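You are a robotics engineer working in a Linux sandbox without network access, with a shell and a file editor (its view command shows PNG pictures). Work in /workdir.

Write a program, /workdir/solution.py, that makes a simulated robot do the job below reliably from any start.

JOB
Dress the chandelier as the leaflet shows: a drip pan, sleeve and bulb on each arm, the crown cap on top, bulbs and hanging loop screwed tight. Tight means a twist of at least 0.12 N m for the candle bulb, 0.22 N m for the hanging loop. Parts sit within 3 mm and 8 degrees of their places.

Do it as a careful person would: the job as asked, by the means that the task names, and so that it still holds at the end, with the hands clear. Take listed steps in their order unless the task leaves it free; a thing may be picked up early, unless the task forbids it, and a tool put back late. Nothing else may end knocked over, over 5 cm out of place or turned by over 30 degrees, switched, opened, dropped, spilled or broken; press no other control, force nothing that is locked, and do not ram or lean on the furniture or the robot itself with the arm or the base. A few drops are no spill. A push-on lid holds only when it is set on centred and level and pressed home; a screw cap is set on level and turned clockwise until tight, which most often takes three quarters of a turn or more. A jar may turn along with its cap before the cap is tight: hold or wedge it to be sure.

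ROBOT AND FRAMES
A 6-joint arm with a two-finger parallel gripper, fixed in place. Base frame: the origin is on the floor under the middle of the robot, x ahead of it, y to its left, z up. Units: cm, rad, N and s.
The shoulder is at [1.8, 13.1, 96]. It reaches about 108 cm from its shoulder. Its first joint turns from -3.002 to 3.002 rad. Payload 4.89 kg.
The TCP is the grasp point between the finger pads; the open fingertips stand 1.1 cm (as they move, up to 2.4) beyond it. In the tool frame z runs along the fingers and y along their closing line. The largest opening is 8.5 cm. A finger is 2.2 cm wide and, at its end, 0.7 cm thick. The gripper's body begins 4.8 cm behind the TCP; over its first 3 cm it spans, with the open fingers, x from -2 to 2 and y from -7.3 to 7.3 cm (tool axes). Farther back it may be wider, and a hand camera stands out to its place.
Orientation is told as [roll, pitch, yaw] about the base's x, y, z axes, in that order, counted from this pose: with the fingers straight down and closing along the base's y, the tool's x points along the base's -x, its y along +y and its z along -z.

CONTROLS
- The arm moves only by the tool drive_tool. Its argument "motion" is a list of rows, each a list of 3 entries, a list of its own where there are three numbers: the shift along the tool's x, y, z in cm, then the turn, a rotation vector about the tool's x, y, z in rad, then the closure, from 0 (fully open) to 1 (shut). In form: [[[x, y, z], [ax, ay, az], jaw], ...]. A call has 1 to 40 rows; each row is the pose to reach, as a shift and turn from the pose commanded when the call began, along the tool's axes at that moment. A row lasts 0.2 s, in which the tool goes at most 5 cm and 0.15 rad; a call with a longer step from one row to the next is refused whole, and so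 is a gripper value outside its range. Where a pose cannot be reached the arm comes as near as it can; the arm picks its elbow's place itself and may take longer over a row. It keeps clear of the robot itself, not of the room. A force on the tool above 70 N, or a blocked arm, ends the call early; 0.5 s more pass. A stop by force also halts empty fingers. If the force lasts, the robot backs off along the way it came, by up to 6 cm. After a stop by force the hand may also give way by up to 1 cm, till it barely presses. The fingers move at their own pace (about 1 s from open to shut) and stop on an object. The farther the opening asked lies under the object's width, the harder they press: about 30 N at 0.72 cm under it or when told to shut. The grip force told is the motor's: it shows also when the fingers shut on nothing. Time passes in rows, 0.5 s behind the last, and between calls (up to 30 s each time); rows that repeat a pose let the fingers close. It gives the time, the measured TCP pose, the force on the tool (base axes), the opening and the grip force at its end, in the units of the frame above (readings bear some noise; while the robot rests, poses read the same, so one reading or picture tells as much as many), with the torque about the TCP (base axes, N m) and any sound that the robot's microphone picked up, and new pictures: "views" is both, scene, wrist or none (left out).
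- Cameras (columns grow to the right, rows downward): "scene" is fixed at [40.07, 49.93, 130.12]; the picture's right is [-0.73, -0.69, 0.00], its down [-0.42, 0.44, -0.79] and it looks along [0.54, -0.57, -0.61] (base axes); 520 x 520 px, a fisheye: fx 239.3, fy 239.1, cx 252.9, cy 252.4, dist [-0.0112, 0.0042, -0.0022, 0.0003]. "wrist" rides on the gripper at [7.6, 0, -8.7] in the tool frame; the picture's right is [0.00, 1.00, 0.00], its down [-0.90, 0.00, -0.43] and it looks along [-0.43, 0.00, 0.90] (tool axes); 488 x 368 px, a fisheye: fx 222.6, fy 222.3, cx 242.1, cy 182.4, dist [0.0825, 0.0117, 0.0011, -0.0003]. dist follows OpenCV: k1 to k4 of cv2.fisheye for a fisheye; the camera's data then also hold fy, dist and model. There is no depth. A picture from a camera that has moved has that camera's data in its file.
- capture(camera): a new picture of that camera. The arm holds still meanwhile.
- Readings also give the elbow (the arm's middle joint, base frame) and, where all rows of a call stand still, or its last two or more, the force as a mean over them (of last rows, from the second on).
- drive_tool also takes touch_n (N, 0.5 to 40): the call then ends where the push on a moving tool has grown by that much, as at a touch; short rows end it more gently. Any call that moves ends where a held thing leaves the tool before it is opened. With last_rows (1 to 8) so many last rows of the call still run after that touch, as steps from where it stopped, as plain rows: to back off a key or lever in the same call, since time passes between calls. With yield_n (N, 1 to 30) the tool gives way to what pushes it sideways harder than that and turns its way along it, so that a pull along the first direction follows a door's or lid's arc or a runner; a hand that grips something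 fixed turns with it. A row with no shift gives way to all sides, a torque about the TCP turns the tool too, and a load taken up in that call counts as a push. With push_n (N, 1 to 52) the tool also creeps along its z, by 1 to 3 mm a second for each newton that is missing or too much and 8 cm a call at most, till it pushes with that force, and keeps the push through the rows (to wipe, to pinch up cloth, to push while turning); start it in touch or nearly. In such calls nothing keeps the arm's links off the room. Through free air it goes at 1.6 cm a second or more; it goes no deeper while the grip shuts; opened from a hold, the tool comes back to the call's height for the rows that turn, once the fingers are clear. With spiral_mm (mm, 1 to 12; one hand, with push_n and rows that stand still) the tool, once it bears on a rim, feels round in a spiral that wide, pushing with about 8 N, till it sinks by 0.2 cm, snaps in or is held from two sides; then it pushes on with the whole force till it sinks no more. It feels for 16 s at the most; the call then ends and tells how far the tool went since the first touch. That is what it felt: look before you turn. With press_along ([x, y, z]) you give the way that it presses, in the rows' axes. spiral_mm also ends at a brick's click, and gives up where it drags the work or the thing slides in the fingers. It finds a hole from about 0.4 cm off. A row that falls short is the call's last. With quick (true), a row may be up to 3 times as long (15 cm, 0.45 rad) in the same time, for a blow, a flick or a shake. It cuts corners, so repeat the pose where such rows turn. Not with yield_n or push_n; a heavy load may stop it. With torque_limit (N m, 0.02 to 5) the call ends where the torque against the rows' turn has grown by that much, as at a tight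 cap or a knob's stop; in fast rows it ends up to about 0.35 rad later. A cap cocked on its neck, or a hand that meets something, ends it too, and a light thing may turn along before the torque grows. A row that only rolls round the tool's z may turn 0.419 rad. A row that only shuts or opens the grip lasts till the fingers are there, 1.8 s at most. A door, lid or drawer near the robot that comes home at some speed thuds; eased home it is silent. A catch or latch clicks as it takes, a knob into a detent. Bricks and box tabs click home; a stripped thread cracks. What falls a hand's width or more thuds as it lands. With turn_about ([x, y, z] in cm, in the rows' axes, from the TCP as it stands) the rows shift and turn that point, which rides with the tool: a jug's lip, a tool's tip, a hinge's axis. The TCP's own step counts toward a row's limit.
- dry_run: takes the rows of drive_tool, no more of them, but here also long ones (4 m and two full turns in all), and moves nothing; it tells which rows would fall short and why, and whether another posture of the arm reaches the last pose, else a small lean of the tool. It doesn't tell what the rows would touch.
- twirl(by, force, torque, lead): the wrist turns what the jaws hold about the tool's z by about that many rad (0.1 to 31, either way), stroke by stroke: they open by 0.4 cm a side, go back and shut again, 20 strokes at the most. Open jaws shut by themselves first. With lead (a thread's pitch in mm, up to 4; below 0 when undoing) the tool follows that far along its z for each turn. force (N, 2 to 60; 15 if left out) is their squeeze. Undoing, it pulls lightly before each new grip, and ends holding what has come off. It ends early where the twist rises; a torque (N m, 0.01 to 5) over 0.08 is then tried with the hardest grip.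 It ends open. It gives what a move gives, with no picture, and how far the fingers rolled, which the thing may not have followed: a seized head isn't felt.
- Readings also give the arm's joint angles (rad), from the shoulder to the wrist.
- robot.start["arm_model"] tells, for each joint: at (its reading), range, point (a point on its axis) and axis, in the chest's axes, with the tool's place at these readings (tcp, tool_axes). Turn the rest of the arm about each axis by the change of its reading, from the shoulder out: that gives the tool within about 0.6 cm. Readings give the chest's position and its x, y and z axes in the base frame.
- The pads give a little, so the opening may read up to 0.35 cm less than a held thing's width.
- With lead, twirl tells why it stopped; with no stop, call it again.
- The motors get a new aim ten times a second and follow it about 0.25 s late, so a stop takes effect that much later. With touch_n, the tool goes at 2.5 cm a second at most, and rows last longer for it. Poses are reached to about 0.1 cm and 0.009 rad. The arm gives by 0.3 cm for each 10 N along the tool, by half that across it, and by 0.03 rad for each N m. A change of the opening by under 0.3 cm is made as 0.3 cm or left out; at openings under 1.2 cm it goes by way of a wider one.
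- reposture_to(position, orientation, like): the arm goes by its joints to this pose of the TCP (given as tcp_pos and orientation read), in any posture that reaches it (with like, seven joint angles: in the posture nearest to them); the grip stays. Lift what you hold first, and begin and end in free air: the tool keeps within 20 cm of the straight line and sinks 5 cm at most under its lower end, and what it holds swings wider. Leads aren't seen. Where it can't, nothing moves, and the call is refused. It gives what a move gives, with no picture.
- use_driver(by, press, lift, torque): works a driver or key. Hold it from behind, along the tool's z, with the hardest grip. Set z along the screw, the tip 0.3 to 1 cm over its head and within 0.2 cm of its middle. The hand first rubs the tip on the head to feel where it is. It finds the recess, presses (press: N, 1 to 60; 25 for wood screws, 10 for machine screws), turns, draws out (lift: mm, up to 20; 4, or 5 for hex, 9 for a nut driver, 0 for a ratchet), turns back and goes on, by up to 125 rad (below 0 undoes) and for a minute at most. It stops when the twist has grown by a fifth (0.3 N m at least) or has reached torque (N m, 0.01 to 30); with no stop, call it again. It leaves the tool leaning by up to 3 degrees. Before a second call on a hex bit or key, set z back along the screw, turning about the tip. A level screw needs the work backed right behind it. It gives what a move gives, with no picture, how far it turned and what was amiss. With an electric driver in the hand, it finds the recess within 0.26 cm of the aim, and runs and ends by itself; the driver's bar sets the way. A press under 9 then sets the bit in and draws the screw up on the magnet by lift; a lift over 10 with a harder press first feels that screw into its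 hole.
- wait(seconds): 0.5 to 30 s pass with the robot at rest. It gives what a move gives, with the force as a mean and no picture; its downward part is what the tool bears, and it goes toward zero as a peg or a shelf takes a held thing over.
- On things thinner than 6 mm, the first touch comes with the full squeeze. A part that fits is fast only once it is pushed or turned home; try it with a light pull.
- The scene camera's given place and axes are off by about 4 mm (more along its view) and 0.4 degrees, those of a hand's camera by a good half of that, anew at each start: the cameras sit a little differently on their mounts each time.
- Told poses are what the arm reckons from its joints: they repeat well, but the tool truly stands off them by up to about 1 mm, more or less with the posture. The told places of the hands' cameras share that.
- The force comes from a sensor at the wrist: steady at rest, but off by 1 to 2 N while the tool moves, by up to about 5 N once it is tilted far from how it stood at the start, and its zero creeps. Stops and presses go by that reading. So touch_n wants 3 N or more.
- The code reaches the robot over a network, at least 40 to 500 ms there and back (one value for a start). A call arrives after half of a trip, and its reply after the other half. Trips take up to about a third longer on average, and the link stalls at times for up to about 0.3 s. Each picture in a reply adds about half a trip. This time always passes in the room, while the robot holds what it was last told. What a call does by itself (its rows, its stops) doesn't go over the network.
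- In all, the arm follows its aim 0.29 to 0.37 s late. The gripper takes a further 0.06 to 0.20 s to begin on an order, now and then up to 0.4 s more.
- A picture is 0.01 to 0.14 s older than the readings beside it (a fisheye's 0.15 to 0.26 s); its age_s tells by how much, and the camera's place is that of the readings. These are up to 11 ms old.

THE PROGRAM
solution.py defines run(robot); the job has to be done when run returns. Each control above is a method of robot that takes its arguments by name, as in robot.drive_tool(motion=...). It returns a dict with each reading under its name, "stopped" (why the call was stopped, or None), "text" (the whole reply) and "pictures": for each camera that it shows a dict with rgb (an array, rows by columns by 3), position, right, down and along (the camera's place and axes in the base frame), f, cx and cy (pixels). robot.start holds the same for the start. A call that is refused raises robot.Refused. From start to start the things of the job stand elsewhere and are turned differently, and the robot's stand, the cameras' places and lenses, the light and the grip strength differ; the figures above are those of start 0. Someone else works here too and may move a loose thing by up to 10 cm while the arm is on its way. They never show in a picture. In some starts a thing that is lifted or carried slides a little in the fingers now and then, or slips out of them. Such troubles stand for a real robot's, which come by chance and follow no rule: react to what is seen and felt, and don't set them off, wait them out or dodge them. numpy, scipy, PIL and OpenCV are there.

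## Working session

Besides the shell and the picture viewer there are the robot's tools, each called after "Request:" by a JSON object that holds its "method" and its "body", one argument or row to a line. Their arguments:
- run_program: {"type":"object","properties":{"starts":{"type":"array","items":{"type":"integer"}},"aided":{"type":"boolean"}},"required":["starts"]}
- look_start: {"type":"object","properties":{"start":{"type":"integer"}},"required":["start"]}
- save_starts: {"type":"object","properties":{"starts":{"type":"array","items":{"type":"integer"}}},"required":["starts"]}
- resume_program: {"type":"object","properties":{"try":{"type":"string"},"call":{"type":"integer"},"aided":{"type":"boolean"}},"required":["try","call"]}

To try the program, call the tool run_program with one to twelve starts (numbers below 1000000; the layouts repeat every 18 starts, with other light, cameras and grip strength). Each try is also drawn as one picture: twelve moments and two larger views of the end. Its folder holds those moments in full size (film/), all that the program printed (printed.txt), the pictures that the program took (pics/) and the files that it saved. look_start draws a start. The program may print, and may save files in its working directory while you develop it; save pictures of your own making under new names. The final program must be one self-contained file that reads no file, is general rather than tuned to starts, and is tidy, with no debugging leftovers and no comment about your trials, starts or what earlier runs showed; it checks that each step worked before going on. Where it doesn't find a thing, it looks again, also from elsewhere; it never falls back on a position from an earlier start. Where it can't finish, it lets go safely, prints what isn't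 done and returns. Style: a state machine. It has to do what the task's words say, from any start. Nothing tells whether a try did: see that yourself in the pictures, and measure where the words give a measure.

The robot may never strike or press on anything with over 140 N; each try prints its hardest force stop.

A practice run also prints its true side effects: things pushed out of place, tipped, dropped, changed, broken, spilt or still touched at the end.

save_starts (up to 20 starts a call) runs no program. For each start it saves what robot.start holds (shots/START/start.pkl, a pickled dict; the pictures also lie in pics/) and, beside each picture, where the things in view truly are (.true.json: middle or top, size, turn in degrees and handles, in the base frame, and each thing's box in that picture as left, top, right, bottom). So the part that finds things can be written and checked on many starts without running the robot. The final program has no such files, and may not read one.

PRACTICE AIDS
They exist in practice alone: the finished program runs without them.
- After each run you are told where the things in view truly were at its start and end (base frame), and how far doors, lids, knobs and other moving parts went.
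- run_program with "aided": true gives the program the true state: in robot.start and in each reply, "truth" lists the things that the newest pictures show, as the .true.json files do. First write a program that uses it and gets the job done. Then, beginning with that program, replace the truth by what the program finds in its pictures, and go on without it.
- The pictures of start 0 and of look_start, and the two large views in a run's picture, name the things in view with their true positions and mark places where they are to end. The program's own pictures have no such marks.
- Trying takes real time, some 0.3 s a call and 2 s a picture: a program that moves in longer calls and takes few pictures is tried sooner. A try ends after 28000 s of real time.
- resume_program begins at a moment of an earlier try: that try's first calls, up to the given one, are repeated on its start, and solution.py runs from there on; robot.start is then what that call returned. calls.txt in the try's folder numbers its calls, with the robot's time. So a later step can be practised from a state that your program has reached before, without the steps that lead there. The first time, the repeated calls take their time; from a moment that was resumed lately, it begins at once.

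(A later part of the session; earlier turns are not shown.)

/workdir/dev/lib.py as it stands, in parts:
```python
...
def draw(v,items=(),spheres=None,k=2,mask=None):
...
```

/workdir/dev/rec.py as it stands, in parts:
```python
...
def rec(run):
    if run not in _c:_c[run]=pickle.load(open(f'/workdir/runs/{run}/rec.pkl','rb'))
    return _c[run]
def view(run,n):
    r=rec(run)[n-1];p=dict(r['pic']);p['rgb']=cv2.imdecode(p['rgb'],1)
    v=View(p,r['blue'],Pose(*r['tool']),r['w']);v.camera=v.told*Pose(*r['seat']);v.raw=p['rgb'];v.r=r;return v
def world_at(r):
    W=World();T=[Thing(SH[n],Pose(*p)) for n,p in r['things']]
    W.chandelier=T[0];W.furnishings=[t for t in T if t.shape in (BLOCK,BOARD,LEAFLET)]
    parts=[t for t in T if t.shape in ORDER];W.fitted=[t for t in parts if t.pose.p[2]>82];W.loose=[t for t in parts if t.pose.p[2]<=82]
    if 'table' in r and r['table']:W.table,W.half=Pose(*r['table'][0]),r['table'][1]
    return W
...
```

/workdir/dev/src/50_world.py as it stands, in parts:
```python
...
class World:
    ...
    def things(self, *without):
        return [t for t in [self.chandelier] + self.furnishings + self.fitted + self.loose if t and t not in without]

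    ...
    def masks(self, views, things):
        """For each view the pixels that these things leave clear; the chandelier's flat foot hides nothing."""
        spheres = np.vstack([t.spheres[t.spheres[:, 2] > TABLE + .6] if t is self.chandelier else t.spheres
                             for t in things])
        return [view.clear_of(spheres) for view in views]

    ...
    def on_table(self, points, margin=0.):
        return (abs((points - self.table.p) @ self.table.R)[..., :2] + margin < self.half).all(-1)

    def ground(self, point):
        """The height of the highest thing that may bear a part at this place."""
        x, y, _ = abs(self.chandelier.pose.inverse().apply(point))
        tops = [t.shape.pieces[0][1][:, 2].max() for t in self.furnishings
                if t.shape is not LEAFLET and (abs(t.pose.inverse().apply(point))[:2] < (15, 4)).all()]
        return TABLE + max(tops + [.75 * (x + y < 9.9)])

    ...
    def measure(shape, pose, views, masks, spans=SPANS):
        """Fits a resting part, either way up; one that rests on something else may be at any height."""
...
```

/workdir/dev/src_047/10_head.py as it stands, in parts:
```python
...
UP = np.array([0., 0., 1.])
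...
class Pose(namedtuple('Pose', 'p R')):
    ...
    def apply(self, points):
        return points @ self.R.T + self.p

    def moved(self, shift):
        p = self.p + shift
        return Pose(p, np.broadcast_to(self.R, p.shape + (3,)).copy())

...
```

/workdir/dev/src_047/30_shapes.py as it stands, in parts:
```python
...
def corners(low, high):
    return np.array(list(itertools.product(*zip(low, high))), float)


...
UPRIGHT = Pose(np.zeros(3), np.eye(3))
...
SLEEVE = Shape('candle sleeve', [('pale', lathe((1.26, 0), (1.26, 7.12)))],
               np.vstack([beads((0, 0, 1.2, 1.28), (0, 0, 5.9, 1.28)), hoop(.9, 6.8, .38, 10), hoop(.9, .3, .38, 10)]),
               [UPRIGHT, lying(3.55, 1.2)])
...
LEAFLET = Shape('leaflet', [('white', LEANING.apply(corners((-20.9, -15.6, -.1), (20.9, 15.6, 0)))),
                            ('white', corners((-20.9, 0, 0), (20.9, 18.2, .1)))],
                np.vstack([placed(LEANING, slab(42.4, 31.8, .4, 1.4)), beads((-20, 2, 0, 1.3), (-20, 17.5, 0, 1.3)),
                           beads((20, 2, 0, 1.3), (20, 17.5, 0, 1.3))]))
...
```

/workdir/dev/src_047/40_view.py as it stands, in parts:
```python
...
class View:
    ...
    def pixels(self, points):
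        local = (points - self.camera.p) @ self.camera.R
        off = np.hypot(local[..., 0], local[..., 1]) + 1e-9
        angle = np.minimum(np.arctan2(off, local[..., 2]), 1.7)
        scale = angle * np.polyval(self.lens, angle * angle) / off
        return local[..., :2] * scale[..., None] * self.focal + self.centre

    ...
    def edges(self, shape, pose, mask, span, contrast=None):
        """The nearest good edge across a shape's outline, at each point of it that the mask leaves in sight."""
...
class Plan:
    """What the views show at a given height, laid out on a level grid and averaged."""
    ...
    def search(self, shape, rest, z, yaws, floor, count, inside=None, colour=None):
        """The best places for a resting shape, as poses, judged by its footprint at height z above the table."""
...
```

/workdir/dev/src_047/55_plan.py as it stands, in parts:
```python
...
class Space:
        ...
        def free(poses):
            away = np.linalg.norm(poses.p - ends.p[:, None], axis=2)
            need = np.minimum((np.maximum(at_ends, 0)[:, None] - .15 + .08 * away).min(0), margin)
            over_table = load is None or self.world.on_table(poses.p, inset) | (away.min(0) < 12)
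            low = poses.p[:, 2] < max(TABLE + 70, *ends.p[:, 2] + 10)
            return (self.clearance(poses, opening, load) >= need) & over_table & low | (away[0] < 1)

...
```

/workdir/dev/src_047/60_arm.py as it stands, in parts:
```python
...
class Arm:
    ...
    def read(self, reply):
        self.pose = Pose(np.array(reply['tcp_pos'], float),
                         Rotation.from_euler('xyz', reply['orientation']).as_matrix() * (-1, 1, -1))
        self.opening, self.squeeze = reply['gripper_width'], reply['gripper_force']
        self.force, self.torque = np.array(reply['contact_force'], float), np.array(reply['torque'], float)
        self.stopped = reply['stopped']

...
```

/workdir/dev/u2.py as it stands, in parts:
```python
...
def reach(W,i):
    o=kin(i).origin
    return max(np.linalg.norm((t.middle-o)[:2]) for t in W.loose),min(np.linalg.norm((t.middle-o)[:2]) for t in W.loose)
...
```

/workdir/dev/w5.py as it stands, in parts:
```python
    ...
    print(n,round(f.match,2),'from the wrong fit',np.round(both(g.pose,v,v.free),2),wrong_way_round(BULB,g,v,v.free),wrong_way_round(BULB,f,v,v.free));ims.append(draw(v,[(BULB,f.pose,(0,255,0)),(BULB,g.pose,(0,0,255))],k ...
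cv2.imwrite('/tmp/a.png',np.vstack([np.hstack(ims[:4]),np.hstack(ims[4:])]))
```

Request:
{"method": "run_program", "body": {
  "starts": [5,17,2,14,9,12],
  "aided": true
}}

```text
start 5: the program ran to its end; ended at 2539 s after 728 calls; force stops 0; side effects: none; picture: runs/049_start5/film.png
truly, at the start (base frame, cm): drip pan middle [34.1, 14.7, 74.8], turned 159.0 degrees; candle sleeve middle [70.5, 14.4, 77.5], turned -76.0 degrees; drip pan middle [45.6, 28.1, 74.8], turned -52.0 degrees; candle sleeve middle [73.6, 6.8, 75.1], turned -59.0 degrees; drip pan middle [48.6, -3.0, 74.8], turned 100.0 degrees; candle sleeve middle [60.1, -12.6, 77.5], turned -51.0 degrees; drip pan middle [61.2, -21.4, 74.8], turned 49.0 degrees; candle sleeve middle [63.7, 6.9, 77.5], turned 139.0 degrees; crown cap middle [82.3, 5.0, 74.7], turned 45.0 degrees; candle bulb middle [77.3, -8.7, 75.7], turned 111.0 degrees; candle bulb middle [96.9, -24.3, 75.7], turned -38.0 degrees; candle bulb middle [95.0, -36.3, 75.7], turned 154.0 degrees; candle bulb middle [61.2, 3.7, 75.7], turned 101.0 degrees; hanging loop middle [81.5, -28.6, 75.0], turned -15.0 degrees
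truly, at the end (base frame, cm): drip pan middle [54.2, -2.5, 83.6], turned 25.0 degrees; candle sleeve middle [54.3, -2.5, 86.7], turned 126.0 degrees; drip pan middle [82.2, -2.6, 83.6], turned -49.0 degrees; candle sleeve middle [82.3, -2.5, 86.7], turned 57.0 degrees; drip pan middle [68.2, 11.5, 83.6], turned 104.0 degrees; candle sleeve middle [68.3, 11.5, 86.7], turned 117.0 degrees; drip pan middle [68.3, -16.5, 83.6], turned 48.0 degrees; candle sleeve middle [68.3, -16.4, 86.7], turned -53.0 degrees; crown cap middle [68.2, -2.4, 98.0], turned -145.0 degrees; candle bulb middle [82.2, -2.5, 93.7], turned -173.0 degrees; candle bulb middle [68.2, 11.5, 93.7], turned 77.0 degrees; candle bulb middle [68.2, -16.5, 93.7], turned -91.0 degrees; candle bulb middle [54.2, -2.5, 93.7], turned -168.0 degrees; hanging loop middle [68.2, -2.5, 101.7], turned 67.0 degrees
align: the bulb is held end for end
align: the bulb is held end for end

start 17: the program ran to its end; ended at 2870 s after 763 calls; force stops 0; side effects: none; picture: runs/049_start17/film.png
truly, at the start (base frame, cm): drip pan middle [70.2, -19.3, 74.8], turned 149.0 degrees; candle sleeve middle [48.8, -16.6, 77.5], turned -32.0 degrees; drip pan middle [80.7, -25.9, 74.8], turned -13.0 degrees; candle sleeve middle [36.1, -29.7, 77.5], turned 79.0 degrees; drip pan middle [58.7, -35.4, 74.8], turned -109.0 degrees; candle sleeve middle [48.6, -55.1, 77.5], turned -94.0 degrees; drip pan middle [13.9, -52.3, 74.8], turned 142.0 degrees; candle sleeve middle [65.2, -5.1, 77.5], turned 154.0 degrees; crown cap middle [31.7, -66.5, 74.7], turned -9.0 degrees; candle bulb middle [23.0, -76.7, 75.7], turned -61.0 degrees; candle bulb middle [39.5, -30.8, 75.7], turned -62.0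 degrees; candle bulb middle [28.1, -37.7, 75.7], turned -118.0 degrees; candle bulb middle [47.2, -61.7, 75.7], turned 143.0 degrees; hanging loop middle [10.6, -60.3, 75.0], turned 105.0 degrees
truly, at the end (base frame, cm): drip pan middle [50.5, -57.6, 83.6], turned 149.0 degrees; candle sleeve middle [50.6, -29.4, 86.7], turned 138.0 degrees; drip pan middle [64.6, -43.5, 83.6], turned -16.0 degrees; candle sleeve middle [50.6, -57.5, 86.7], turned -113.0 degrees; drip pan middle [50.6, -29.5, 83.6], turned -108.0 degrees; candle sleeve middle [36.5, -43.5, 86.7], turned -62.0 degrees; drip pan middle [36.6, -43.5, 83.6], turned 146.0 degrees; candle sleeve middle [64.6, -43.5, 86.7], turned -38.0 degrees; crown cap middle [50.6, -43.4, 98.0], turned 157.0 degrees; candle bulb middle [64.5, -43.5, 93.7], turned -80.0 degrees; candle bulb middle [36.5, -43.5, 93.7], turned 51.0 degrees; candle bulb middle [50.6, -29.5, 93.7], turned 88.0 degrees; candle bulb middle [50.5, -57.5, 93.7], turned -99.0 degrees; hanging loop middle [50.5, -43.5, 101.7], turned 72.0 degrees

start 2: the program ran to its end; ended at 2905 s after 829 calls; force stops 0; side effects: none; picture: runs/049_start2/film.png
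truly, at the start (base frame, cm): drip pan middle [79.5, 15.4, 74.8], turned -10.0 degrees; candle sleeve middle [69.4, -5.3, 77.5], turned -115.0 degrees; drip pan middle [71.9, -14.0, 74.8], turned -77.0 degrees; candle sleeve middle [85.1, -19.7, 77.5], turned 162.0 degrees; drip pan middle [95.8, 4.2, 74.8], turned -98.0 degrees; candle sleeve middle [93.3, 12.1, 77.5], turned 30.0 degrees; drip pan middle [23.0, -33.8, 74.8], turned 136.0 degrees; candle sleeve middle [58.3, -7.3, 77.5], turned -37.0 degrees; crown cap middle [36.0, -44.2, 74.7], turned 5.0 degrees; candle bulb middle [57.6, -32.0, 75.7], turned -32.0 degrees; candle bulb middle [75.0, -27.6, 75.7], turned 37.0 degrees; candle bulb middle [28.5, -40.1, 75.7], turned -86.0 degrees; candle bulb middle [66.7, -29.2, 75.7], turned 144.0 degrees; hanging loop middle [52.8, -57.5, 75.0], turned -22.0 degrees
truly, at the end (base frame, cm): drip pan middle [61.2, -32.8, 83.6], turned -6.0 degrees; candle sleeve middle [47.1, -18.7, 86.7], turned 55.0 degrees; drip pan middle [75.2, -18.8, 83.6], turned -85.0 degrees; candle sleeve middle [61.2, -4.7, 86.7], turned -31.0 degrees; drip pan middle [47.1, -18.7, 83.6], turned -94.0 degrees; candle sleeve middle [75.2, -18.8, 86.7], turned -124.0 degrees; drip pan middle [61.1, -4.8, 83.6], turned 152.0 degrees; candle sleeve middle [61.2, -32.7, 86.7], turned 129.0 degrees; crown cap middle [61.2, -18.8, 98.0], turned 176.0 degrees; candle bulb middle [47.2, -18.7, 93.7], turned -84.0 degrees; candle bulb middle [61.2, -4.7, 93.7], turned 75.0 degrees; candle bulb middle [75.2, -18.7, 93.7], turned 82.0 degrees; candle bulb middle [61.2, -32.7, 93.7], turned -100.0 degrees; hanging loop middle [61.2, -18.7, 101.7], turned 47.0 degrees
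align: the bulb is held end for end
grip: stopped in row 14: the held thing left the tool; the commanded pose is now the measured one

start 14: the program ran to its end; ended at 3886 s after 1088 calls; force stops 1, the hardest at 72 N; side effects: none; picture: runs/049_start14/film.png
truly, at the start (base frame, cm): drip pan middle [76.5, 14.6, 74.8], turned -111.0 degrees; candle sleeve middle [78.1, 3.0, 78.7], turned -136.0 degrees; drip pan middle [90.6, 20.7, 74.8], turned 123.0 degrees; candle sleeve middle [96.0, -6.0, 77.5], turned -53.0 degrees; drip pan middle [85.0, -5.9, 74.8], turned 176.0 degrees; candle sleeve middle [92.4, -19.0, 78.3], turned -27.0 degrees; drip pan middle [68.4, -57.4, 74.8], turned -167.0 degrees; candle sleeve middle [83.0, -12.1, 77.5], turned 7.0 degrees; crown cap middle [70.0, -31.1, 74.7], turned -44.0 degrees; candle bulb middle [84.2, -36.1, 75.7], turned 79.0 degrees; candle bulb middle [94.2, -34.5, 75.7], turned -43.0 degrees; candle bulb middle [76.5, -26.1, 75.7], turned 138.0 degrees; candle bulb middle [77.7, -15.6, 75.7], turned 130.0 degrees; hanging loop middle [85.9, -54.8, 75.0], turned 78.0 degrees
truly, at the end (base frame, cm): drip pan middle [76.6, -29.9, 83.6], turned -98.0 degrees; candle sleeve middle [96.4, -29.9, 86.7], turned 145.0 degrees; drip pan middle [96.5, -10.1, 83.6], turned 131.0 degrees; candle sleeve middle [76.7, -29.8, 86.7], turned 122.0 degrees; drip pan middle [96.4, -29.9, 83.6], turned -124.0 degrees; candle sleeve middle [76.7, -10.0, 86.7], turned 137.0 degrees; drip pan middle [76.6, -10.1, 83.6], turned -170.0 degrees; candle sleeve middle [96.4, -10.1, 86.7], turned 48.0 degrees; crown cap middle [86.4, -20.0, 98.0], turned 148.0 degrees; candle bulb middle [76.6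, -10.1, 93.7], turned 74.0 degrees; candle bulb middle [76.6, -29.9, 93.7], turned 71.0 degrees; candle bulb middle [96.4, -10.1, 93.7], turned 132.0 degrees; hanging loop middle [86.5, -20.0, 101.7], turned 91.0 degrees
approach: the fingers touched something on the way to the candle bulb
choose: no candle sleeve is within reach
choose: no candle sleeve is within reach
choose: no candle sleeve is within reach

start 9: the program ran to its end; ended at 2538 s after 765 calls; force stops 0; side effects: none; picture: runs/049_start9/film.png
truly, at the start (base frame, cm): drip pan middle [22.6, 61.4, 74.8], turned 40.0 degrees; candle sleeve middle [21.3, 48.3, 77.5], turned 66.0 degrees; drip pan middle [10.9, 70.1, 74.8], turned 176.0 degrees; candle sleeve middle [15.1, 75.6, 77.5], turned -38.0 degrees; drip pan middle [33.5, 73.0, 74.8], turned -145.0 degrees; candle sleeve middle [42.4, 55.2, 77.5], turned -9.0 degrees; drip pan middle [71.3, 15.5, 74.8], turned 0.0 degrees; candle sleeve middle [36.7, 53.4, 77.5], turned -26.0 degrees; crown cap middle [45.0, 38.0, 74.7], turned -50.0 degrees; candle bulb middle [86.5, 34.7, 75.7], turned 98.0 degrees; candle bulb middle [65.6, 6.9, 75.7], turned -109.0 degrees; candle bulb middle [50.5, 27.2, 75.7], turned 54.0 degrees; candle bulb middle [62.9, 58.0, 75.7], turned -171.0 degrees; hanging loop middle [75.4, 54.1, 75.0], turned 25.0 degrees
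truly, at the end (base frame, cm): drip pan middle [40.1, 47.0, 83.6], turned 38.0 degrees; candle sleeve middle [54.1, 33.1, 86.7], turned -122.0 degrees; drip pan middle [54.0, 33.0, 83.6], turned 175.0 degrees; candle sleeve middle [68.1, 47.0, 86.7], turned 137.0 degrees; drip pan middle [54.2, 61.0, 83.6], turned -144.0 degrees; candle sleeve middle [54.1, 61.1, 86.7], turned 159.0 degrees; drip pan middle [68.1, 47.1, 83.6], turned 2.0 degrees; candle sleeve middle [40.1, 47.0, 86.7], turned 142.0 degrees; crown cap middle [54.1, 47.1, 98.0], turned 124.0 degrees; candle bulb middle [54.1, 33.0, 93.7], turned -57.0 degrees; candle bulb middle [40.1, 47.0, 93.7], turned 97.0 degrees; candle bulb middle [68.1, 47.0, 93.7], turned -62.0 degrees; candle bulb middle [54.1, 61.0, 93.7], turned 158.0 degrees; hanging loop middle [54.1, 47.0, 101.7], turned -125.0 degrees
align: the bulb is held end for end
align: the bulb is held end for end

start 12: the program ran to its end; ended at 2778 s after 781 calls; force stops 0; side effects: none; picture: runs/049_start12/film.png
truly, at the start (base frame, cm): drip pan middle [65.7, -57.1, 74.8], turned -95.0 degrees; candle sleeve middle [81.8, -54.6, 78.7], turned -72.0 degrees; drip pan middle [92.8, -35.7, 74.8], turned 94.0 degrees; candle sleeve middle [81.3, -26.0, 77.5], turned 166.0 degrees; drip pan middle [92.7, -58.1, 74.8], turned 125.0 degrees; candle sleeve middle [96.6, -27.8, 77.5], turned -137.0 degrees; drip pan middle [47.2, -44.1, 74.8], turned 8.0 degrees; candle sleeve middle [74.4, -31.5, 77.5], turned -169.0 degrees; crown cap middle [56.5, -35.8, 74.7], turned -68.0 degrees; candle bulb middle [23.5, -50.4, 75.7], turned -88.0 degrees; candle bulb middle [70.3, -43.5, 75.7], turned 76.0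 degrees; candle bulb middle [39.5, -33.6, 75.7], turned -7.0 degrees; candle bulb middle [49.5, -63.3, 75.7], turned 153.0 degrees; hanging loop middle [25.0, -40.5, 75.0], turned 20.0 degrees
truly, at the end (base frame, cm): drip pan middle [50.1, -36.7, 83.6], turned -58.0 degrees; candle sleeve middle [69.8, -56.4, 86.7], turned 135.0 degrees; drip pan middle [69.9, -56.3, 83.6], turned 94.0 degrees; candle sleeve middle [50.1, -56.4, 86.7], turned 4.0 degrees; drip pan middle [50.1, -56.4, 83.6], turned 155.0 degrees; candle sleeve middle [69.9, -36.6, 86.7], turned 25.0 degrees; drip pan middle [69.9, -36.6, 83.6], turned 26.0 degrees; candle sleeve middle [50.1, -36.6, 86.7], turned 1.0 degrees; crown cap middle [60.1, -46.5, 98.0], turned 103.0 degrees; candle bulb middle [50.1, -56.4, 93.7], turned 96.0 degrees; candle bulb middle [50.1, -36.6, 93.7], turned -105.0 degrees; candle bulb middle [69.9, -36.6, 93.7], turned 83.0 degrees; candle bulb middle [69.9, -56.4, 93.7], turned 99.0 degrees; hanging loop middle [60.0, -46.5, 101.7], turned 62.0 degrees
```

```bash
cd /workdir/dev; for s in 5 17 2 14 9 12; do echo "== $s"; grep -h WRONGWAY ../runs/049_start$s/log.txt | sort | uniq -c | tr '\n' ';'; echo; grep -c TIGHT ../runs/049_start$s/log.txt; done; grep -n -E "^==|!!|pick |SOUND|near|studied|force|seat" ../runs/049_start14/log.txt | cut -c1-260 | head -130
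```

```text
== 5
      4    WRONGWAY align False ;      2    WRONGWAY align True ;      4    WRONGWAY approach False ;      2    WRONGWAY approach True ;      2    WRONGWAY approach True off;
5
== 17
      4    WRONGWAY align False ;      3    WRONGWAY approach False ;      2    WRONGWAY approach False off;
5
== 2
      4    WRONGWAY align False ;      1    WRONGWAY align True ;      5    WRONGWAY approach False ;      1    WRONGWAY approach False off;      1    WRONGWAY approach True off;
5
== 14
      4    WRONGWAY align False ;      4    WRONGWAY approach False ;      2    WRONGWAY approach False off;
5
== 9
      4    WRONGWAY align False ;      2    WRONGWAY align True ;      4    WRONGWAY approach False ;      2    WRONGWAY approach True ;      2    WRONGWAY approach True off;
5
== 12
      4    WRONGWAY align False ;      5    WRONGWAY approach False ;      2    WRONGWAY approach False off;      2    WRONGWAY approach True ;
5
1:== survey call 0 clock 0  fitted 0 
39:   seat [0.02 0.21 0.01] [-0.72 -1.37  0.58] chandelier [ 86.49 -19.92  74.  ] loose 13 pics 29 awkward [('candle bulb', array([ 77.69, -15.6 ,  75.73])), ('candle bulb', array([ 76.45, -26.04,  75.73])), ('candle sleeve', array([ 92.33, -18.97,  78.43]))]
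41:== choose call 66 clock 231.3  fitted 0 
42:== approach call 66 clock 231.3 candle bulb fitted 0 
43:   pick aside=True cost 4.5 h 0.3 w 1.3 pitch 132 open 3.1 at [ 77.28 -15.11  75.73]
48:   near pic30 candle bulb match 0.73 seen 1.00 at [ 77.3  -15.07  75.73] moved [-0.12 -0.06  0.  ] [-0. -0.  2.] T[77.7, -15.6, 75.7] 130.0 90 d=[ 0.4  -0.53 -0.03]
50:   #72 n25 touch_ [72.68 -8.65 79.17] e [-0.75  1.53  1.99] [-6  0 -2] F [1.1 4.4 4.9] T [-0.35  0.27 -0.33] w 3.15 1.0 row 19: the force on the tool changed by as much a
52:!! MISHAP approach Mishap('the fingers touched something on the way to the candle bulb')
53:== recover call 73 clock 293.3 candle bulb fitted 0 
54:== survey call 73 clock 293.3 candle bulb fitted 0 
91:   seat [0.02 0.21 0.01] [-0.72 -1.37  0.58] chandelier [ 86.49 -19.92  74.  ] loose 13 pics 58 awkward [('candle bulb', array([ 76.45, -26.03,  75.73])), ('candle sleeve', array([ 92.34, -18.98,  78.41]))]
93:== choose call 137 clock 502.9 candle bulb fitted 0 
94:== approach call 137 clock 502.9 candle bulb fitted 0 
95:   pick aside=True cost 4.4 h 7.2 w 3.3 pitch 39 open 5.1 at [ 76.45 -26.03  75.73]
99:   near pic59 candle bulb match 0.93 seen 1.00 at [ 76.51 -26.01  75.73] moved [0.09 0.03 0.  ] [ 0.  -0.  -0.2] T[76.5, -26.1, 75.7] 138.0 90 d=[-0.01 -0.09 -0.03]
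102:== grip call 142 clock 553.2 candle bulb fitted 0 
103:   near pic60 candle bulb match 0.92 seen 1.00 at [ 76.54 -26.    75.73] moved [0.02 0.01 0.  ] [ 0. -0.  0.] T[76.5, -26.1, 75.7] 138.0 90 d=[-0.04 -0.1  -0.03]
107:== carry call 146 clock 564.4 candle bulb fitted 0 
113:== set_down call 151 clock 594.6 candle bulb fitted 0 
115:   #153 n14 touch_ [69.41 28.75 76.59] e [-0.04  0.01  0.27] [-4 -3  1] F [1.8 4.  4. ] T [-0.22  0.5  -0.44] w 2.75 18.6 row 13: the force on the tool changed by as much a
118:   near pic61 candle bulb match 0.89 seen 1.00 at [73.71 27.78 75.75] moved [ 0.   -0.15  0.  ] [ 0.  0. -1.] T[73.7, 27.8, 75.7] 77.0 90 d=[-0.01  0.02 -0.05]
119:== choose call 156 clock 607.7 candle bulb fitted 0 
121:== approach call 156 clock 607.7 candle sleeve fitted 0 
122:   pick aside=True cost 6.9 h 6.0 w 2.5 pitch -3 open 3.2 at [ 92.34 -18.98  78.41]
129:   near pic62 candle sleeve match 0.93 seen 1.00 at [ 92.39 -18.99  78.29] moved [ 0.07 -0.04 -0.12] [-0.3 -0.2  0. ] T[92.4, -19.0, 78.3] -27.0 0 d=[ 0.01 -0.01  0.01]
133:== grip call 165 clock 667.1 candle sleeve fitted 0 
134:   near pic63 candle sleeve match 0.92 seen 0.51 at [ 92.34 -19.    78.27] moved [-0.05 -0.01 -0.02] [ 0.  -0.1 -0. ] T[92.4, -19.0, 78.3] -27.0 0 d=[ 0.06 -0.    0.03]
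138:== carry call 169 clock 676.0 candle sleeve fitted 0 
142:== set_down call 172 clock 692.8 candle sleeve fitted 0 
144:   #174 n14 touch_ [74.1  21.91 81.33] e [-0.09 -0.05  0.08] [-2 -7  1] F [ 0.3 -0.5 -0.3] T [0.06 0.03 0.01] w 2.39 18.8 row 14: the force on the tool changed by as much a
147:   near pic64 candle sleeve match 0.93 seen 1.00 at [73.56 21.83 77.64] moved [-0.12  0.07 -0.  ] [ 0. -0.  0.] T[73.7, 21.7, 77.5] 50.0 0 d=[ 0.14 -0.13 -0.14]
148:== choose call 177 clock 705.8 candle sleeve fitted 0 
149:== approach call 177 clock 705.8 drip pan fitted 0 
150:   pick aside=False cost 0.6 h 1.3 w 5.55 pitch 0 open 7.3 at [ 68.4  -57.34  74.96]
156:   near pic65 drip pan match 0.80 seen 1.00 at [ 68.43 -57.36  74.8 ] moved [ 0.03 -0.03 -0.  ] [ 0.  0. -0.] T[68.4, -57.4, 74.8] -167.0 0 d=[-0.03 -0.04  0.  ]
158:== grip call 184 clock 731.5 drip pan fitted 0 
159:   near pic66 drip pan match 0.89 seen 1.00 at [ 68.42 -57.32  74.8 ] moved [-0.01  0.04 -0.  ] [0. 0. 0.] T[68.4, -57.4, 74.8] -167.0 0 d=[-0.02 -0.08  0.  ]
163:== carry call 188 clock 739.2 drip pan fitted 0 
167:== align call 191 clock 752.7 drip pan fitted 0 
170:== insert call 193 clock 755.3 drip pan fitted 0 
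176:== check call 198 clock 771.2 drip pan fitted 1 
178:== choose call 199 clock 771.2 drip pan fitted 1 
179:== approach call 199 clock 771.2 drip pan fitted 1 
180:   pick aside=False cost 0.6 h 1.3 w 5.55 pitch 0 open 7.3 at [76.49 14.62 74.96]
183:   near pic69 drip pan match 0.79 seen 1.00 at [76.49 14.57 74.8 ] moved [ 0.   -0.05 -0.  ] [ 0. -0.  0.] T[76.5, 14.6, 74.8] -111.0 0 d=[0.01 0.03 0.  ]
185:== grip call 203 clock 784.2 drip pan fitted 1 
186:   near pic70 drip pan match 0.89 seen 1.00 at [76.51 14.58 74.8 ] moved [ 0.02  0.01 -0.  ] [ 0. -0. -0.] T[76.5, 14.6, 74.8] -111.0 0 d=[-0.01  0.02  0.  ]
189:== carry call 206 clock 791.1 drip pan fitted 1 
193:== align call 209 clock 804.9 drip pan fitted 1 
196:== insert call 211 clock 807.5 drip pan fitted 1 
202:== check call 216 clock 823.3 drip pan fitted 2 
204:== choose call 217 clock 823.3 drip pan fitted 2 
205:== approach call 217 clock 823.3 drip pan fitted 2 
206:   pick aside=False cost 1.2 h 1.3 w 5.55 pitch -10 open 7.3 at [90.63 20.73 74.96]
211:   near pic73 drip pan match 0.93 seen 1.00 at [90.61 20.68 74.8 ] moved [-0.02 -0.05 -0.  ] [ 0. -0.  0.] T[90.6, 20.7, 74.8] 123.0 0 d=[-0.01  0.02  0.  ]
213:== grip call 223 clock 846.6 drip pan fitted 2 
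214:   near pic74 drip pan match 0.77 seen 1.00 at [90.62 20.66 74.8 ] moved [ 0.01 -0.03 -0.  ] [ 0. -0.  0.] T[90.6, 20.7, 74.8] 123.0 0 d=[-0.02  0.04  0.  ]
217:== carry call 226 clock 853.2 drip pan fitted 2 
220:== align call 228 clock 861.8 drip pan fitted 2 
223:== insert call 230 clock 864.4 drip pan fitted 2 
229:== check call 235 clock 881.1 drip pan fitted 3 
231:== choose call 236 clock 881.1 drip pan fitted 3 
232:== approach call 236 clock 881.1 drip pan fitted 3 
233:   pick aside=False cost 1.6 h 1.3 w 5.55 pitch -20 open 7.3 at [84.96 -5.86 74.96]
238:   near pic77 drip pan match 0.94 seen 1.00 at [84.89 -5.84 74.8 ] moved [-0.07  0.02  0.  ] [ 0. -0. -0.] T[85.0, -5.9, 74.8] 176.0 0 d=[ 0.11 -0.06 -0.  ]
240:== grip call 242 clock 901.7 drip pan fitted 3 
241:   near pic78 drip pan match 0.92 seen 1.00 at [84.87 -5.84 74.8 ] moved [-0.01 -0.   -0.  ] [-0.  0.  0.] T[85.0, -5.9, 74.8] 176.0 0 d=[ 0.13 -0.06  0.  ]
245:== carry call 246 clock 909.5 drip pan fitted 3 
249:== align call 249 clock 922.1 drip pan fitted 3 
252:== insert call 251 clock 924.7 drip pan fitted 3 
258:== check call 256 clock 942.1 drip pan fitted 4 
260:== choose call 257 clock 942.1 drip pan fitted 4 
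261:== approach call 257 clock 942.1 candle sleeve fitted 4 
262:   pick aside=False cost 0.3 h 4.4 w 2.5 pitch 40 open 4.3 at [95.98 -5.89 77.55]
268:   near pic81 candle sleeve match 0.95 seen 1.00 at [96.02 -6.02 77.55] moved [ 0.04 -0.13  0.  ] [ 0. -0. -0.] T[96.0, -6.0, 77.5] -53.0 0 d=[-0.02  0.02 -0.05]
270:== grip call 264 clock 967.5 candle sleeve fitted 4 
271:   near pic82 candle sleeve match 0.78 seen 1.00 at [96.03 -6.   77.55] moved [ 0.01  0.02 -0.  ] [ 0. -0.  0.] T[96.0, -6.0, 77.5] -53.0 0 d=[-0.03  0.   -0.05]
274:== carry call 267 clock 974.9 candle sleeve fitted 4 
279:== align call 271 clock 998.3 candle sleeve fitted 4 
282:== insert call 273 clock 1000.9 candle sleeve fitted 4 
288:== check call 278 clock 1017.5 candle sleeve fitted 5 
290:== choose call 279 clock 1017.5 candle sleeve fitted 5 
291:== approach call 279 clock 1017.5 candle sleeve fitted 5 
292:   pick aside=False cost 0.2 h 6.0 w 2.5 pitch 10 open 4.3 at [73.56 21.83 77.64]
298:   near pic85 candle sleeve match 0.88 seen 1.00 at [73.65 21.74 77.63] moved [ 0.08 -0.09 -0.  ] [0. 0. 0.] T[73.7, 21.7, 77.5] 50.0 0 d=[ 0.05 -0.04 -0.13]
300:== grip call 286 clock 1045.3 candle sleeve fitted 5 
301:   near pic86 candle sleeve match 0.74 seen 1.00 at [73.52 21.78 77.63] moved [-0.12  0.04  0.  ] [ 0. -0.  0.] T[73.7, 21.7, 77.5] 50.0 0 d=[ 0.18 -0.08 -0.13]
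305:== carry call 290 clock 1053.2 candle sleeve fitted 5 
309:== align call 293 clock 1065.2 candle sleeve fitted 5 
312:== insert call 295 clock 1067.8 candle sleeve fitted 5 
318:== check call 300 clock 1084.2 candle sleeve fitted 6 
320:== choose call 301 clock 1084.2 candle sleeve fitted 6 
321:== approach call 301 clock 1084.2 candle sleeve fitted 6 
322:   pick aside=False cost 0.3 h 4.4 w 2.5 pitch 40 open 4.3 at [ 82.98 -12.01  77.56]
326:   near pic89 candle sleeve match 0.93 seen 1.00 at [ 82.94 -12.1   77.56] moved [-0.04 -0.09 -0.  ] [-0. -0.  0.] T[83.0, -12.1, 77.5] 7.0 0 d=[ 0.06 -0.   -0.06]
328:== grip call 306 clock 1106.6 candle sleeve fitted 6 
329:   near pic90 candle sleeve match 0.69 seen 1.00 at [ 82.92 -12.15  77.56] moved [-0.03 -0.05 -0.  ] [ 0. -0. -0.] T[83.0, -12.1, 77.5] 7.0 0 d=[ 0.08  0.05 -0.06]
333:== carry call 310 clock 1114.6 candle sleeve fitted 6 
337:== align call 313 clock 1124.1 candle sleeve fitted 6 
340:== insert call 315 clock 1126.8 candle sleeve fitted 6 
343:   #318 n18 touch_ [96.3  -9.52 90.58] e [ 0.01 -0.08  1.67] [ 1  3 -1] F [ 2.7  0.  -0.4] T [-0.29  0.12 -0.13] w 2.49 18.4 row 13: the force on the tool changed by as much a
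346:== check call 320 clock 1142.0 candle sleeve fitted 7 
348:== choose call 321 clock 1142.0 candle sleeve fitted 7 
349:!! MISHAP choose Mishap('no candle sleeve is within reach')
350:== recover call 321 clock 1142.0  fitted 7 
351:== survey call 321 clock 1142.0  fitted 7 
386:   seat [0.02 0.21 0.01] [-0.72 -1.37  0.58] chandelier [ 86.49 -19.92  74.  ] loose 6 pics 120 awkward []
388:== choose call 383 clock 1342.0  fitted 7 
389:!! MISHAP choose Mishap('no candle sleeve is within reach')
390:== recover call 383 clock 1342.0  fitted 7 
391:== survey call 383 clock 1342.0  fitted 7 
425:   seat [0.02 0.21 0.01] [-0.72 -1.37  0.58] chandelier [ 86.49 -19.92  74.  ] loose 6 pics 148 awkward []
427:== choose call 444 clock 1557.1  fitted 7 
428:!! MISHAP choose Mishap('no candle sleeve is within reach')
429:== recover call 444 clock 1557.1  fitted 7 
430:== survey call 444 clock 1557.1  fitted 7 
455:   seat [0.02 0.21 0.01] [-0.72 -1.37  0.58] chandelier [ 86.49 -19.92  74.  ] loose 7 pics 169 awkward []
457:== choose call 489 clock 1713.9  fitted 7 
458:== approach call 489 clock 1713.9 candle sleeve fitted 7 
459:   pick aside=False cost 0.3 h 4.4 w 2.5 pitch 40 open 4.3 at [78.05  3.   78.87]
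464:   near pic170 candle sleeve match 0.66 seen 1.00 at [77.95  3.11 78.73] moved [-0.1   0.1  -0.13] [-0.   0.1 -0. ] T[78.1, 3.0, 78.7] -136.0 0 d=[ 0.15 -0.11 -0.03]
466:== grip call 495 clock 1746.2 candle sleeve fitted 7 
467:   near pic171 candle sleeve match 0.60 seen 1.00 at [77.84  3.38 78.73] moved [-0.11  0.27  0.  ] [-0.  -0.1  0. ] T[78.1, 3.0, 78.7] -136.0 0 d=[ 0.26 -0.38 -0.03]
471:== carry call 499 clock 1754.6 candle sleeve fitted 7 
475:== align call 502 clock 1768.1 candle sleeve fitted 7 
478:== insert call 504 clock 1770.7 candle sleeve fitted 7 
480:   #506 n18 touch_ [ 96.15 -30.07  95.81] e [ 0.01 -0.04  1.96] [-3  2  0] F [1.2 0.7 1.9] T [-0.08  0.25  0.01] w 2.28 17.8 row 5: the force on the tool changed by as much as
484:== check call 509 clock 1789.0 candle sleeve fitted 8 
486:== choose call 510 clock 1789.0 candle sleeve fitted 8 
487:== approach call 510 clock 1789.0 candle bulb fitted 8 
```

View /workdir/runs/049_start14/film.png

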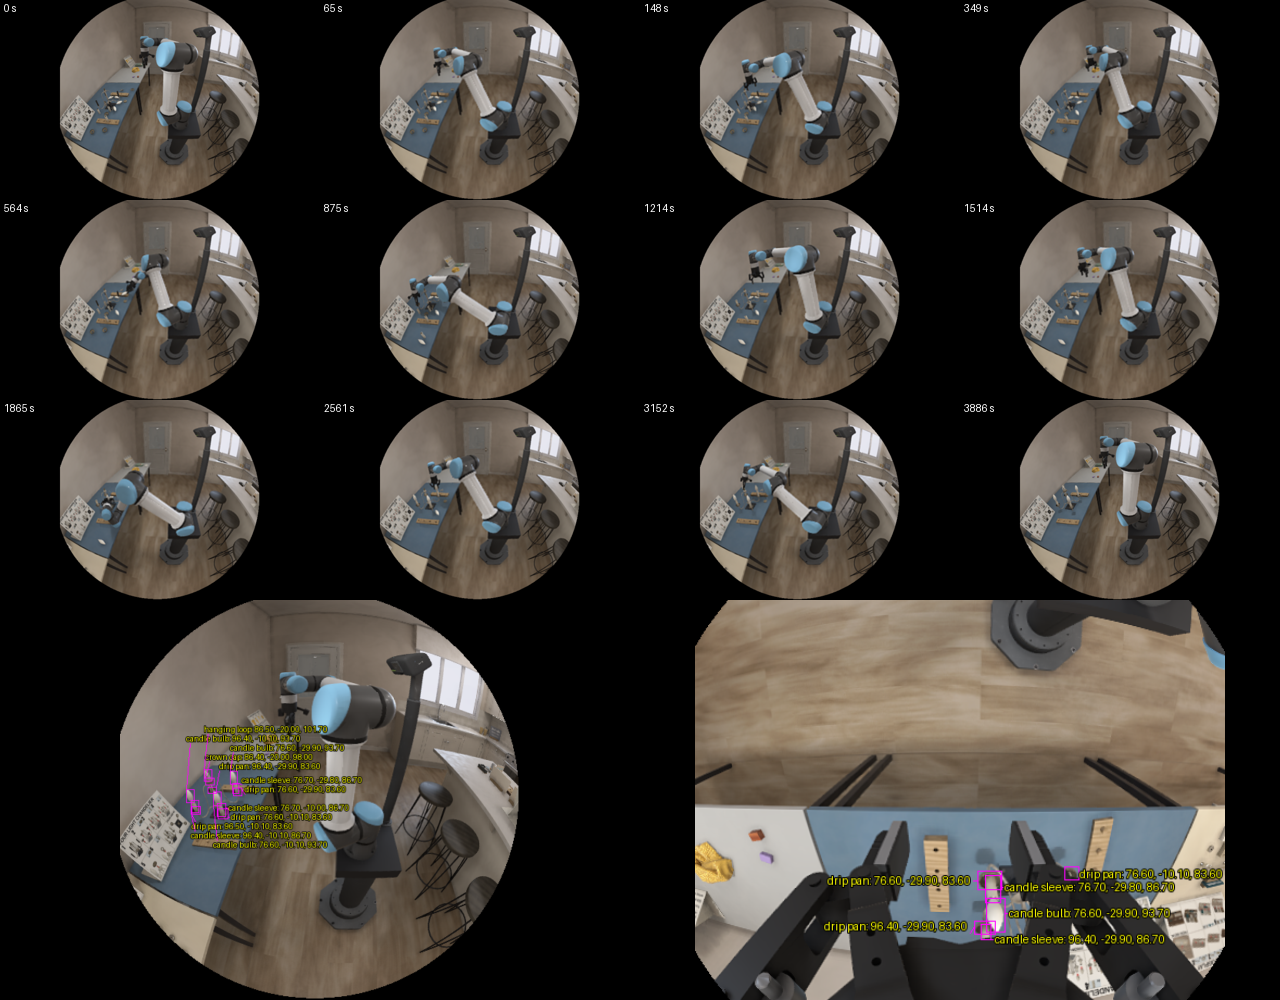

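```bash
cd /workdir/dev; python3 - <<'P'
import re,numpy as np
L=open('../runs/049_start14/log.txt').read().split('\n');st=''
for i,l in enumerate(L):
    if l.startswith('=='):st=l
    m=re.search(r' F \[([^]]*)\]',l)
    if l.startswith('   #') and m:
        f=np.linalg.norm([float(x) for x in m.group(1).split()])
        tail=l.split(' w ')[-1]
        if f>20 or re.search(r'force on the tool (rose|was|above|ex)|70|block',tail.split(' ',2)[-1] if len(tail.split(' '))>2 else ''):print(i,st,'|',l[:260])
P
sed -n 42,53p ../runs/049_start14/log.txt | cut -c1-250; grep -h "loose [0-9]*" ../runs/04[1369]_start*/log.txt -H | grep "pics [0-9][0-9] " | sed 's/seat.*loose/loose/' | cut -c1-70 | awk '!s[$1]++'
```

```text
== approach call 66 clock 231.3 candle bulb fitted 0 
   pick aside=True cost 4.5 h 0.3 w 1.3 pitch 132 open 3.1 at [ 77.28 -15.11  75.73]
   #67 n3 [ 53.97 -48.07 108.95] e [-0.1   0.02 -0.05] [-1  2 -1] F [0.7 0.5 0.2] T [-0.06  0.11  0.03] w 3.12 0.1 
   #68 n39 [ 70.02 -25.6   99.92] e [0.04 0.02 0.1 ] [-1  1 -5] F [0.5 2.3 0.1] T [-0.33  0.01 -0.02] w 3.12 0.1 
   #69 n29 [71.38 -5.06 97.03] e [ 0.06 -0.04  0.1 ] [ 5  0 -2] F [1.9 4.3 1.4] T [-0.34  0.19 -0.3 ] w 3.12 0.0 
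   #70 n13 [71.35 -5.   83.01] e [0.03 0.02 0.08] [ 5  0 -2] F [2.2 4.  2.2] T [-0.2   0.25 -0.3 ] w 3.12 0.0 
   near pic30 candle bulb match 0.73 seen 1.00 at [ 77.3  -15.07  75.73] moved [-0.12 -0.06  0.  ] [-0. -0.  2.] T[77.7, -15.6, 75.7] 130.0 90 d=[ 0.4  -0.53 -0.03]
   WRONGWAY approach False 
   #72 n25 touch_ [72.68 -8.65 79.17] e [-0.75  1.53  1.99] [-6  0 -2] F [1.1 4.4 4.9] T [-0.35  0.27 -0.33] w 3.15 1.0 row 19: the force on the tool changed by as much a
   #73 n17 touch_ [71.42 -5.04 82.93] e [ 0.07 -0.04 -0.08] [ 1 -1  1] F [1.5 4.3 1.6] T [-0.3   0.16 -0.28] w 3.12 0.0 
!! MISHAP approach Mishap('the fingers touched something on the way to the candle bulb')
== recover call 73 clock 293.3 candle bulb fitted 0 
../runs/041_start14/log.txt:   loose 13 pics 29 awkward [('hanging loo
../runs/041_start50/log.txt:   loose 14 pics 22 awkward [('hanging loo
../runs/041_start86/log.txt:   loose 14 pics 10 awkward [('hanging loo
../runs/043_start12/log.txt:   loose 14 pics 15 awkward [('candle bulb
../runs/043_start14/log.txt:   loose 13 pics 29 awkward [('candle bulb
../runs/043_start140/log.txt:   loose 14 pics 17 awkward [('candle bul
../runs/043_start15/log.txt:   loose 14 pics 15 awkward [('candle bulb
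../runs/043_start50/log.txt:   loose 14 pics 22 awkward [('candle bulb
../runs/043_start68/log.txt:   loose 14 pics 17 awkward [('candle bulb
../runs/043_start7/log.txt:   loose 14 pics 14 awkward [('candle bulb'
../runs/043_start86/log.txt:   loose 14 pics 10 awkward [('candle bulb
../runs/046_start104/log.txt:   loose 14 pics 17 awkward [('candle bul
../runs/046_start14/log.txt:   loose 14 pics 22 awkward [('candle bulb
../runs/046_start140/log.txt:   loose 14 pics 17 awkward [('candle bul
../runs/046_start32/log.txt:   loose 14 pics 23 awkward [('candle bulb
../runs/046_start50/log.txt:   loose 14 pics 22 awkward [('candle bulb
../runs/046_start86/log.txt:   loose 14 pics 10 awkward [('candle bulb
../runs/049_start12/log.txt:   loose 14 pics 15 awkward [('candle bulb
../runs/049_start14/log.txt:   loose 13 pics 29 awkward [('candle bulb
../runs/049_start17/log.txt:   loose 14 pics 18 awkward [('candle bulb
../runs/049_start2/log.txt:   loose 14 pics 17 awkward [('candle bulb'
../runs/049_start5/log.txt:   loose 14 pics 16 awkward [('candle bulb'
../runs/049_start9/log.txt:   loose 14 pics 18 awkward [('candle bulb'
```

```bash
cd /workdir/dev; cat > x1.py <<'P'
from rec import *
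run='049_start14';R=rec(run)
V=[view(run,n) for n in range(1,30)];W=world_at(R[29]);print([(t.shape.name,t.middle) for t in W.things()])
true=UPRIGHT.moved(np.array([78.1,3.0,75.15]))
tall=[W.chandelier]+[t for t in W.furnishings if t.shape is LEAFLET]
for cnt in (16,29):
    v=V[:cnt];masks=W.masks(v,tall);reach=W.table.apply(corners((*-W.half,0),(*W.half,0)));plan=Plan(v,masks,reach.min(0)-3,reach.max(0)+3,.3)
    S=plan.search(SLEEVE,UPRIGHT,5.,[0.],.0,200,lambda p:W.on_table(p,-1));d=[np.linalg.norm((p.p-true.p)[:2]) for p in S]
    print(cnt,'rank',np.argmin(d),min(d),len(plan.search(SLEEVE,UPRIGHT,5.,[0.],.2,200,lambda p:W.on_table(p,-1))),'ground',W.ground(true.p),'true fit',W.measure(SLEEVE,true,v,masks)[1:])
    for lift in (0,1.2):f=W.measure(SLEEVE,S[np.argmin(d)].moved(UP*lift),v,masks);print('  ',lift,f.pose.p,f[1:])
ims=[]
for v in V:
    u=v.pixels(true.p+UP*3.5)
    if 50<u[0]<438 and 50<u[1]<318 and v.free[int(u[1]),int(u[0])]:
        x,y=int(u[0]),int(u[1]);a=draw(v,[(SLEEVE,true,(0,0,255))],k=3)[3*y-150:3*y+150,3*x-150:3*x+150];ims.append(a)
        e=v.edges(SLEEVE,true,v.free,1.5);print(round(float(np.mean(e.good)),2),end=' ')
ims=ims[:12]+[ims[0]*0]*(12-len(ims[:12]));cv2.imwrite('/tmp/a.png',np.vstack([np.hstack(ims[:6]),np.hstack(ims[6:])]))
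P
python3 x1.py
```

```text
[('chandelier', array([ 86.493, -19.922,  81.77 ])), ('bulb block', array([ 83.989, -43.416,  75.447])), ('peg board', array([78.975,  3.815, 74.668])), ('leaflet', array([110.687,  15.008,  85.421])), ('hanging loop', array([ 85.813, -54.706,  74.992])), ('candle bulb', array([ 84.824, -36.144,  75.731])), ('candle bulb', array([ 77.284, -15.109,  75.73 ])), ('candle bulb', array([ 76.019, -26.512,  75.73 ])), ('candle sleeve', array([95.987, -5.896, 77.552])), ('candle bulb', array([ 93.727, -34.961,  75.73 ])), ('candle sleeve', array([ 92.326, -18.97 ,  78.432])), ('drip pan', array([90.643, 20.731, 74.96 ])), ('drip pan', array([ 68.383, -57.374,  74.959])), ('drip pan', array([76.502, 14.616, 74.961])), ('candle sleeve', array([ 82.973, -12.013,  77.553])), ('crown cap', array([ 69.978, -31.044,  74.619])), ('drip pan', array([84.953, -5.858, 74.96 ]))]
16 rank 3 0.5863231228352712 55 ground 75.2 true fit (np.float64(0.48152537832327286), np.float64(12.62689393939394))
   0 [77.951  2.811 74.   ] (np.float64(0.3926261877208585), np.float64(12.522177419354838))
   1.2 [77.887  3.015 75.264] (np.float64(0.4814139763641583), np.float64(12.62689393939394))
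29 rank 3 0.5863231228352712 50 ground 75.2 true fit (np.float64(0.508031328900532), np.float64(20.01285885167464))
   0 [77.95   2.947 74.   ] (np.float64(0.419712202992333), np.float64(20.225043591979077))
   1.2 [77.973  2.998 75.279] (np.float64(0.5113739123177056), np.float64(20.073464912280702))
0.83 0.69 0.65 0.55 0.72 0.61 0.91 0.7 0.76 0.71 0.63 0.64 0.71 0.76 0.71 0.73 0.7 
```

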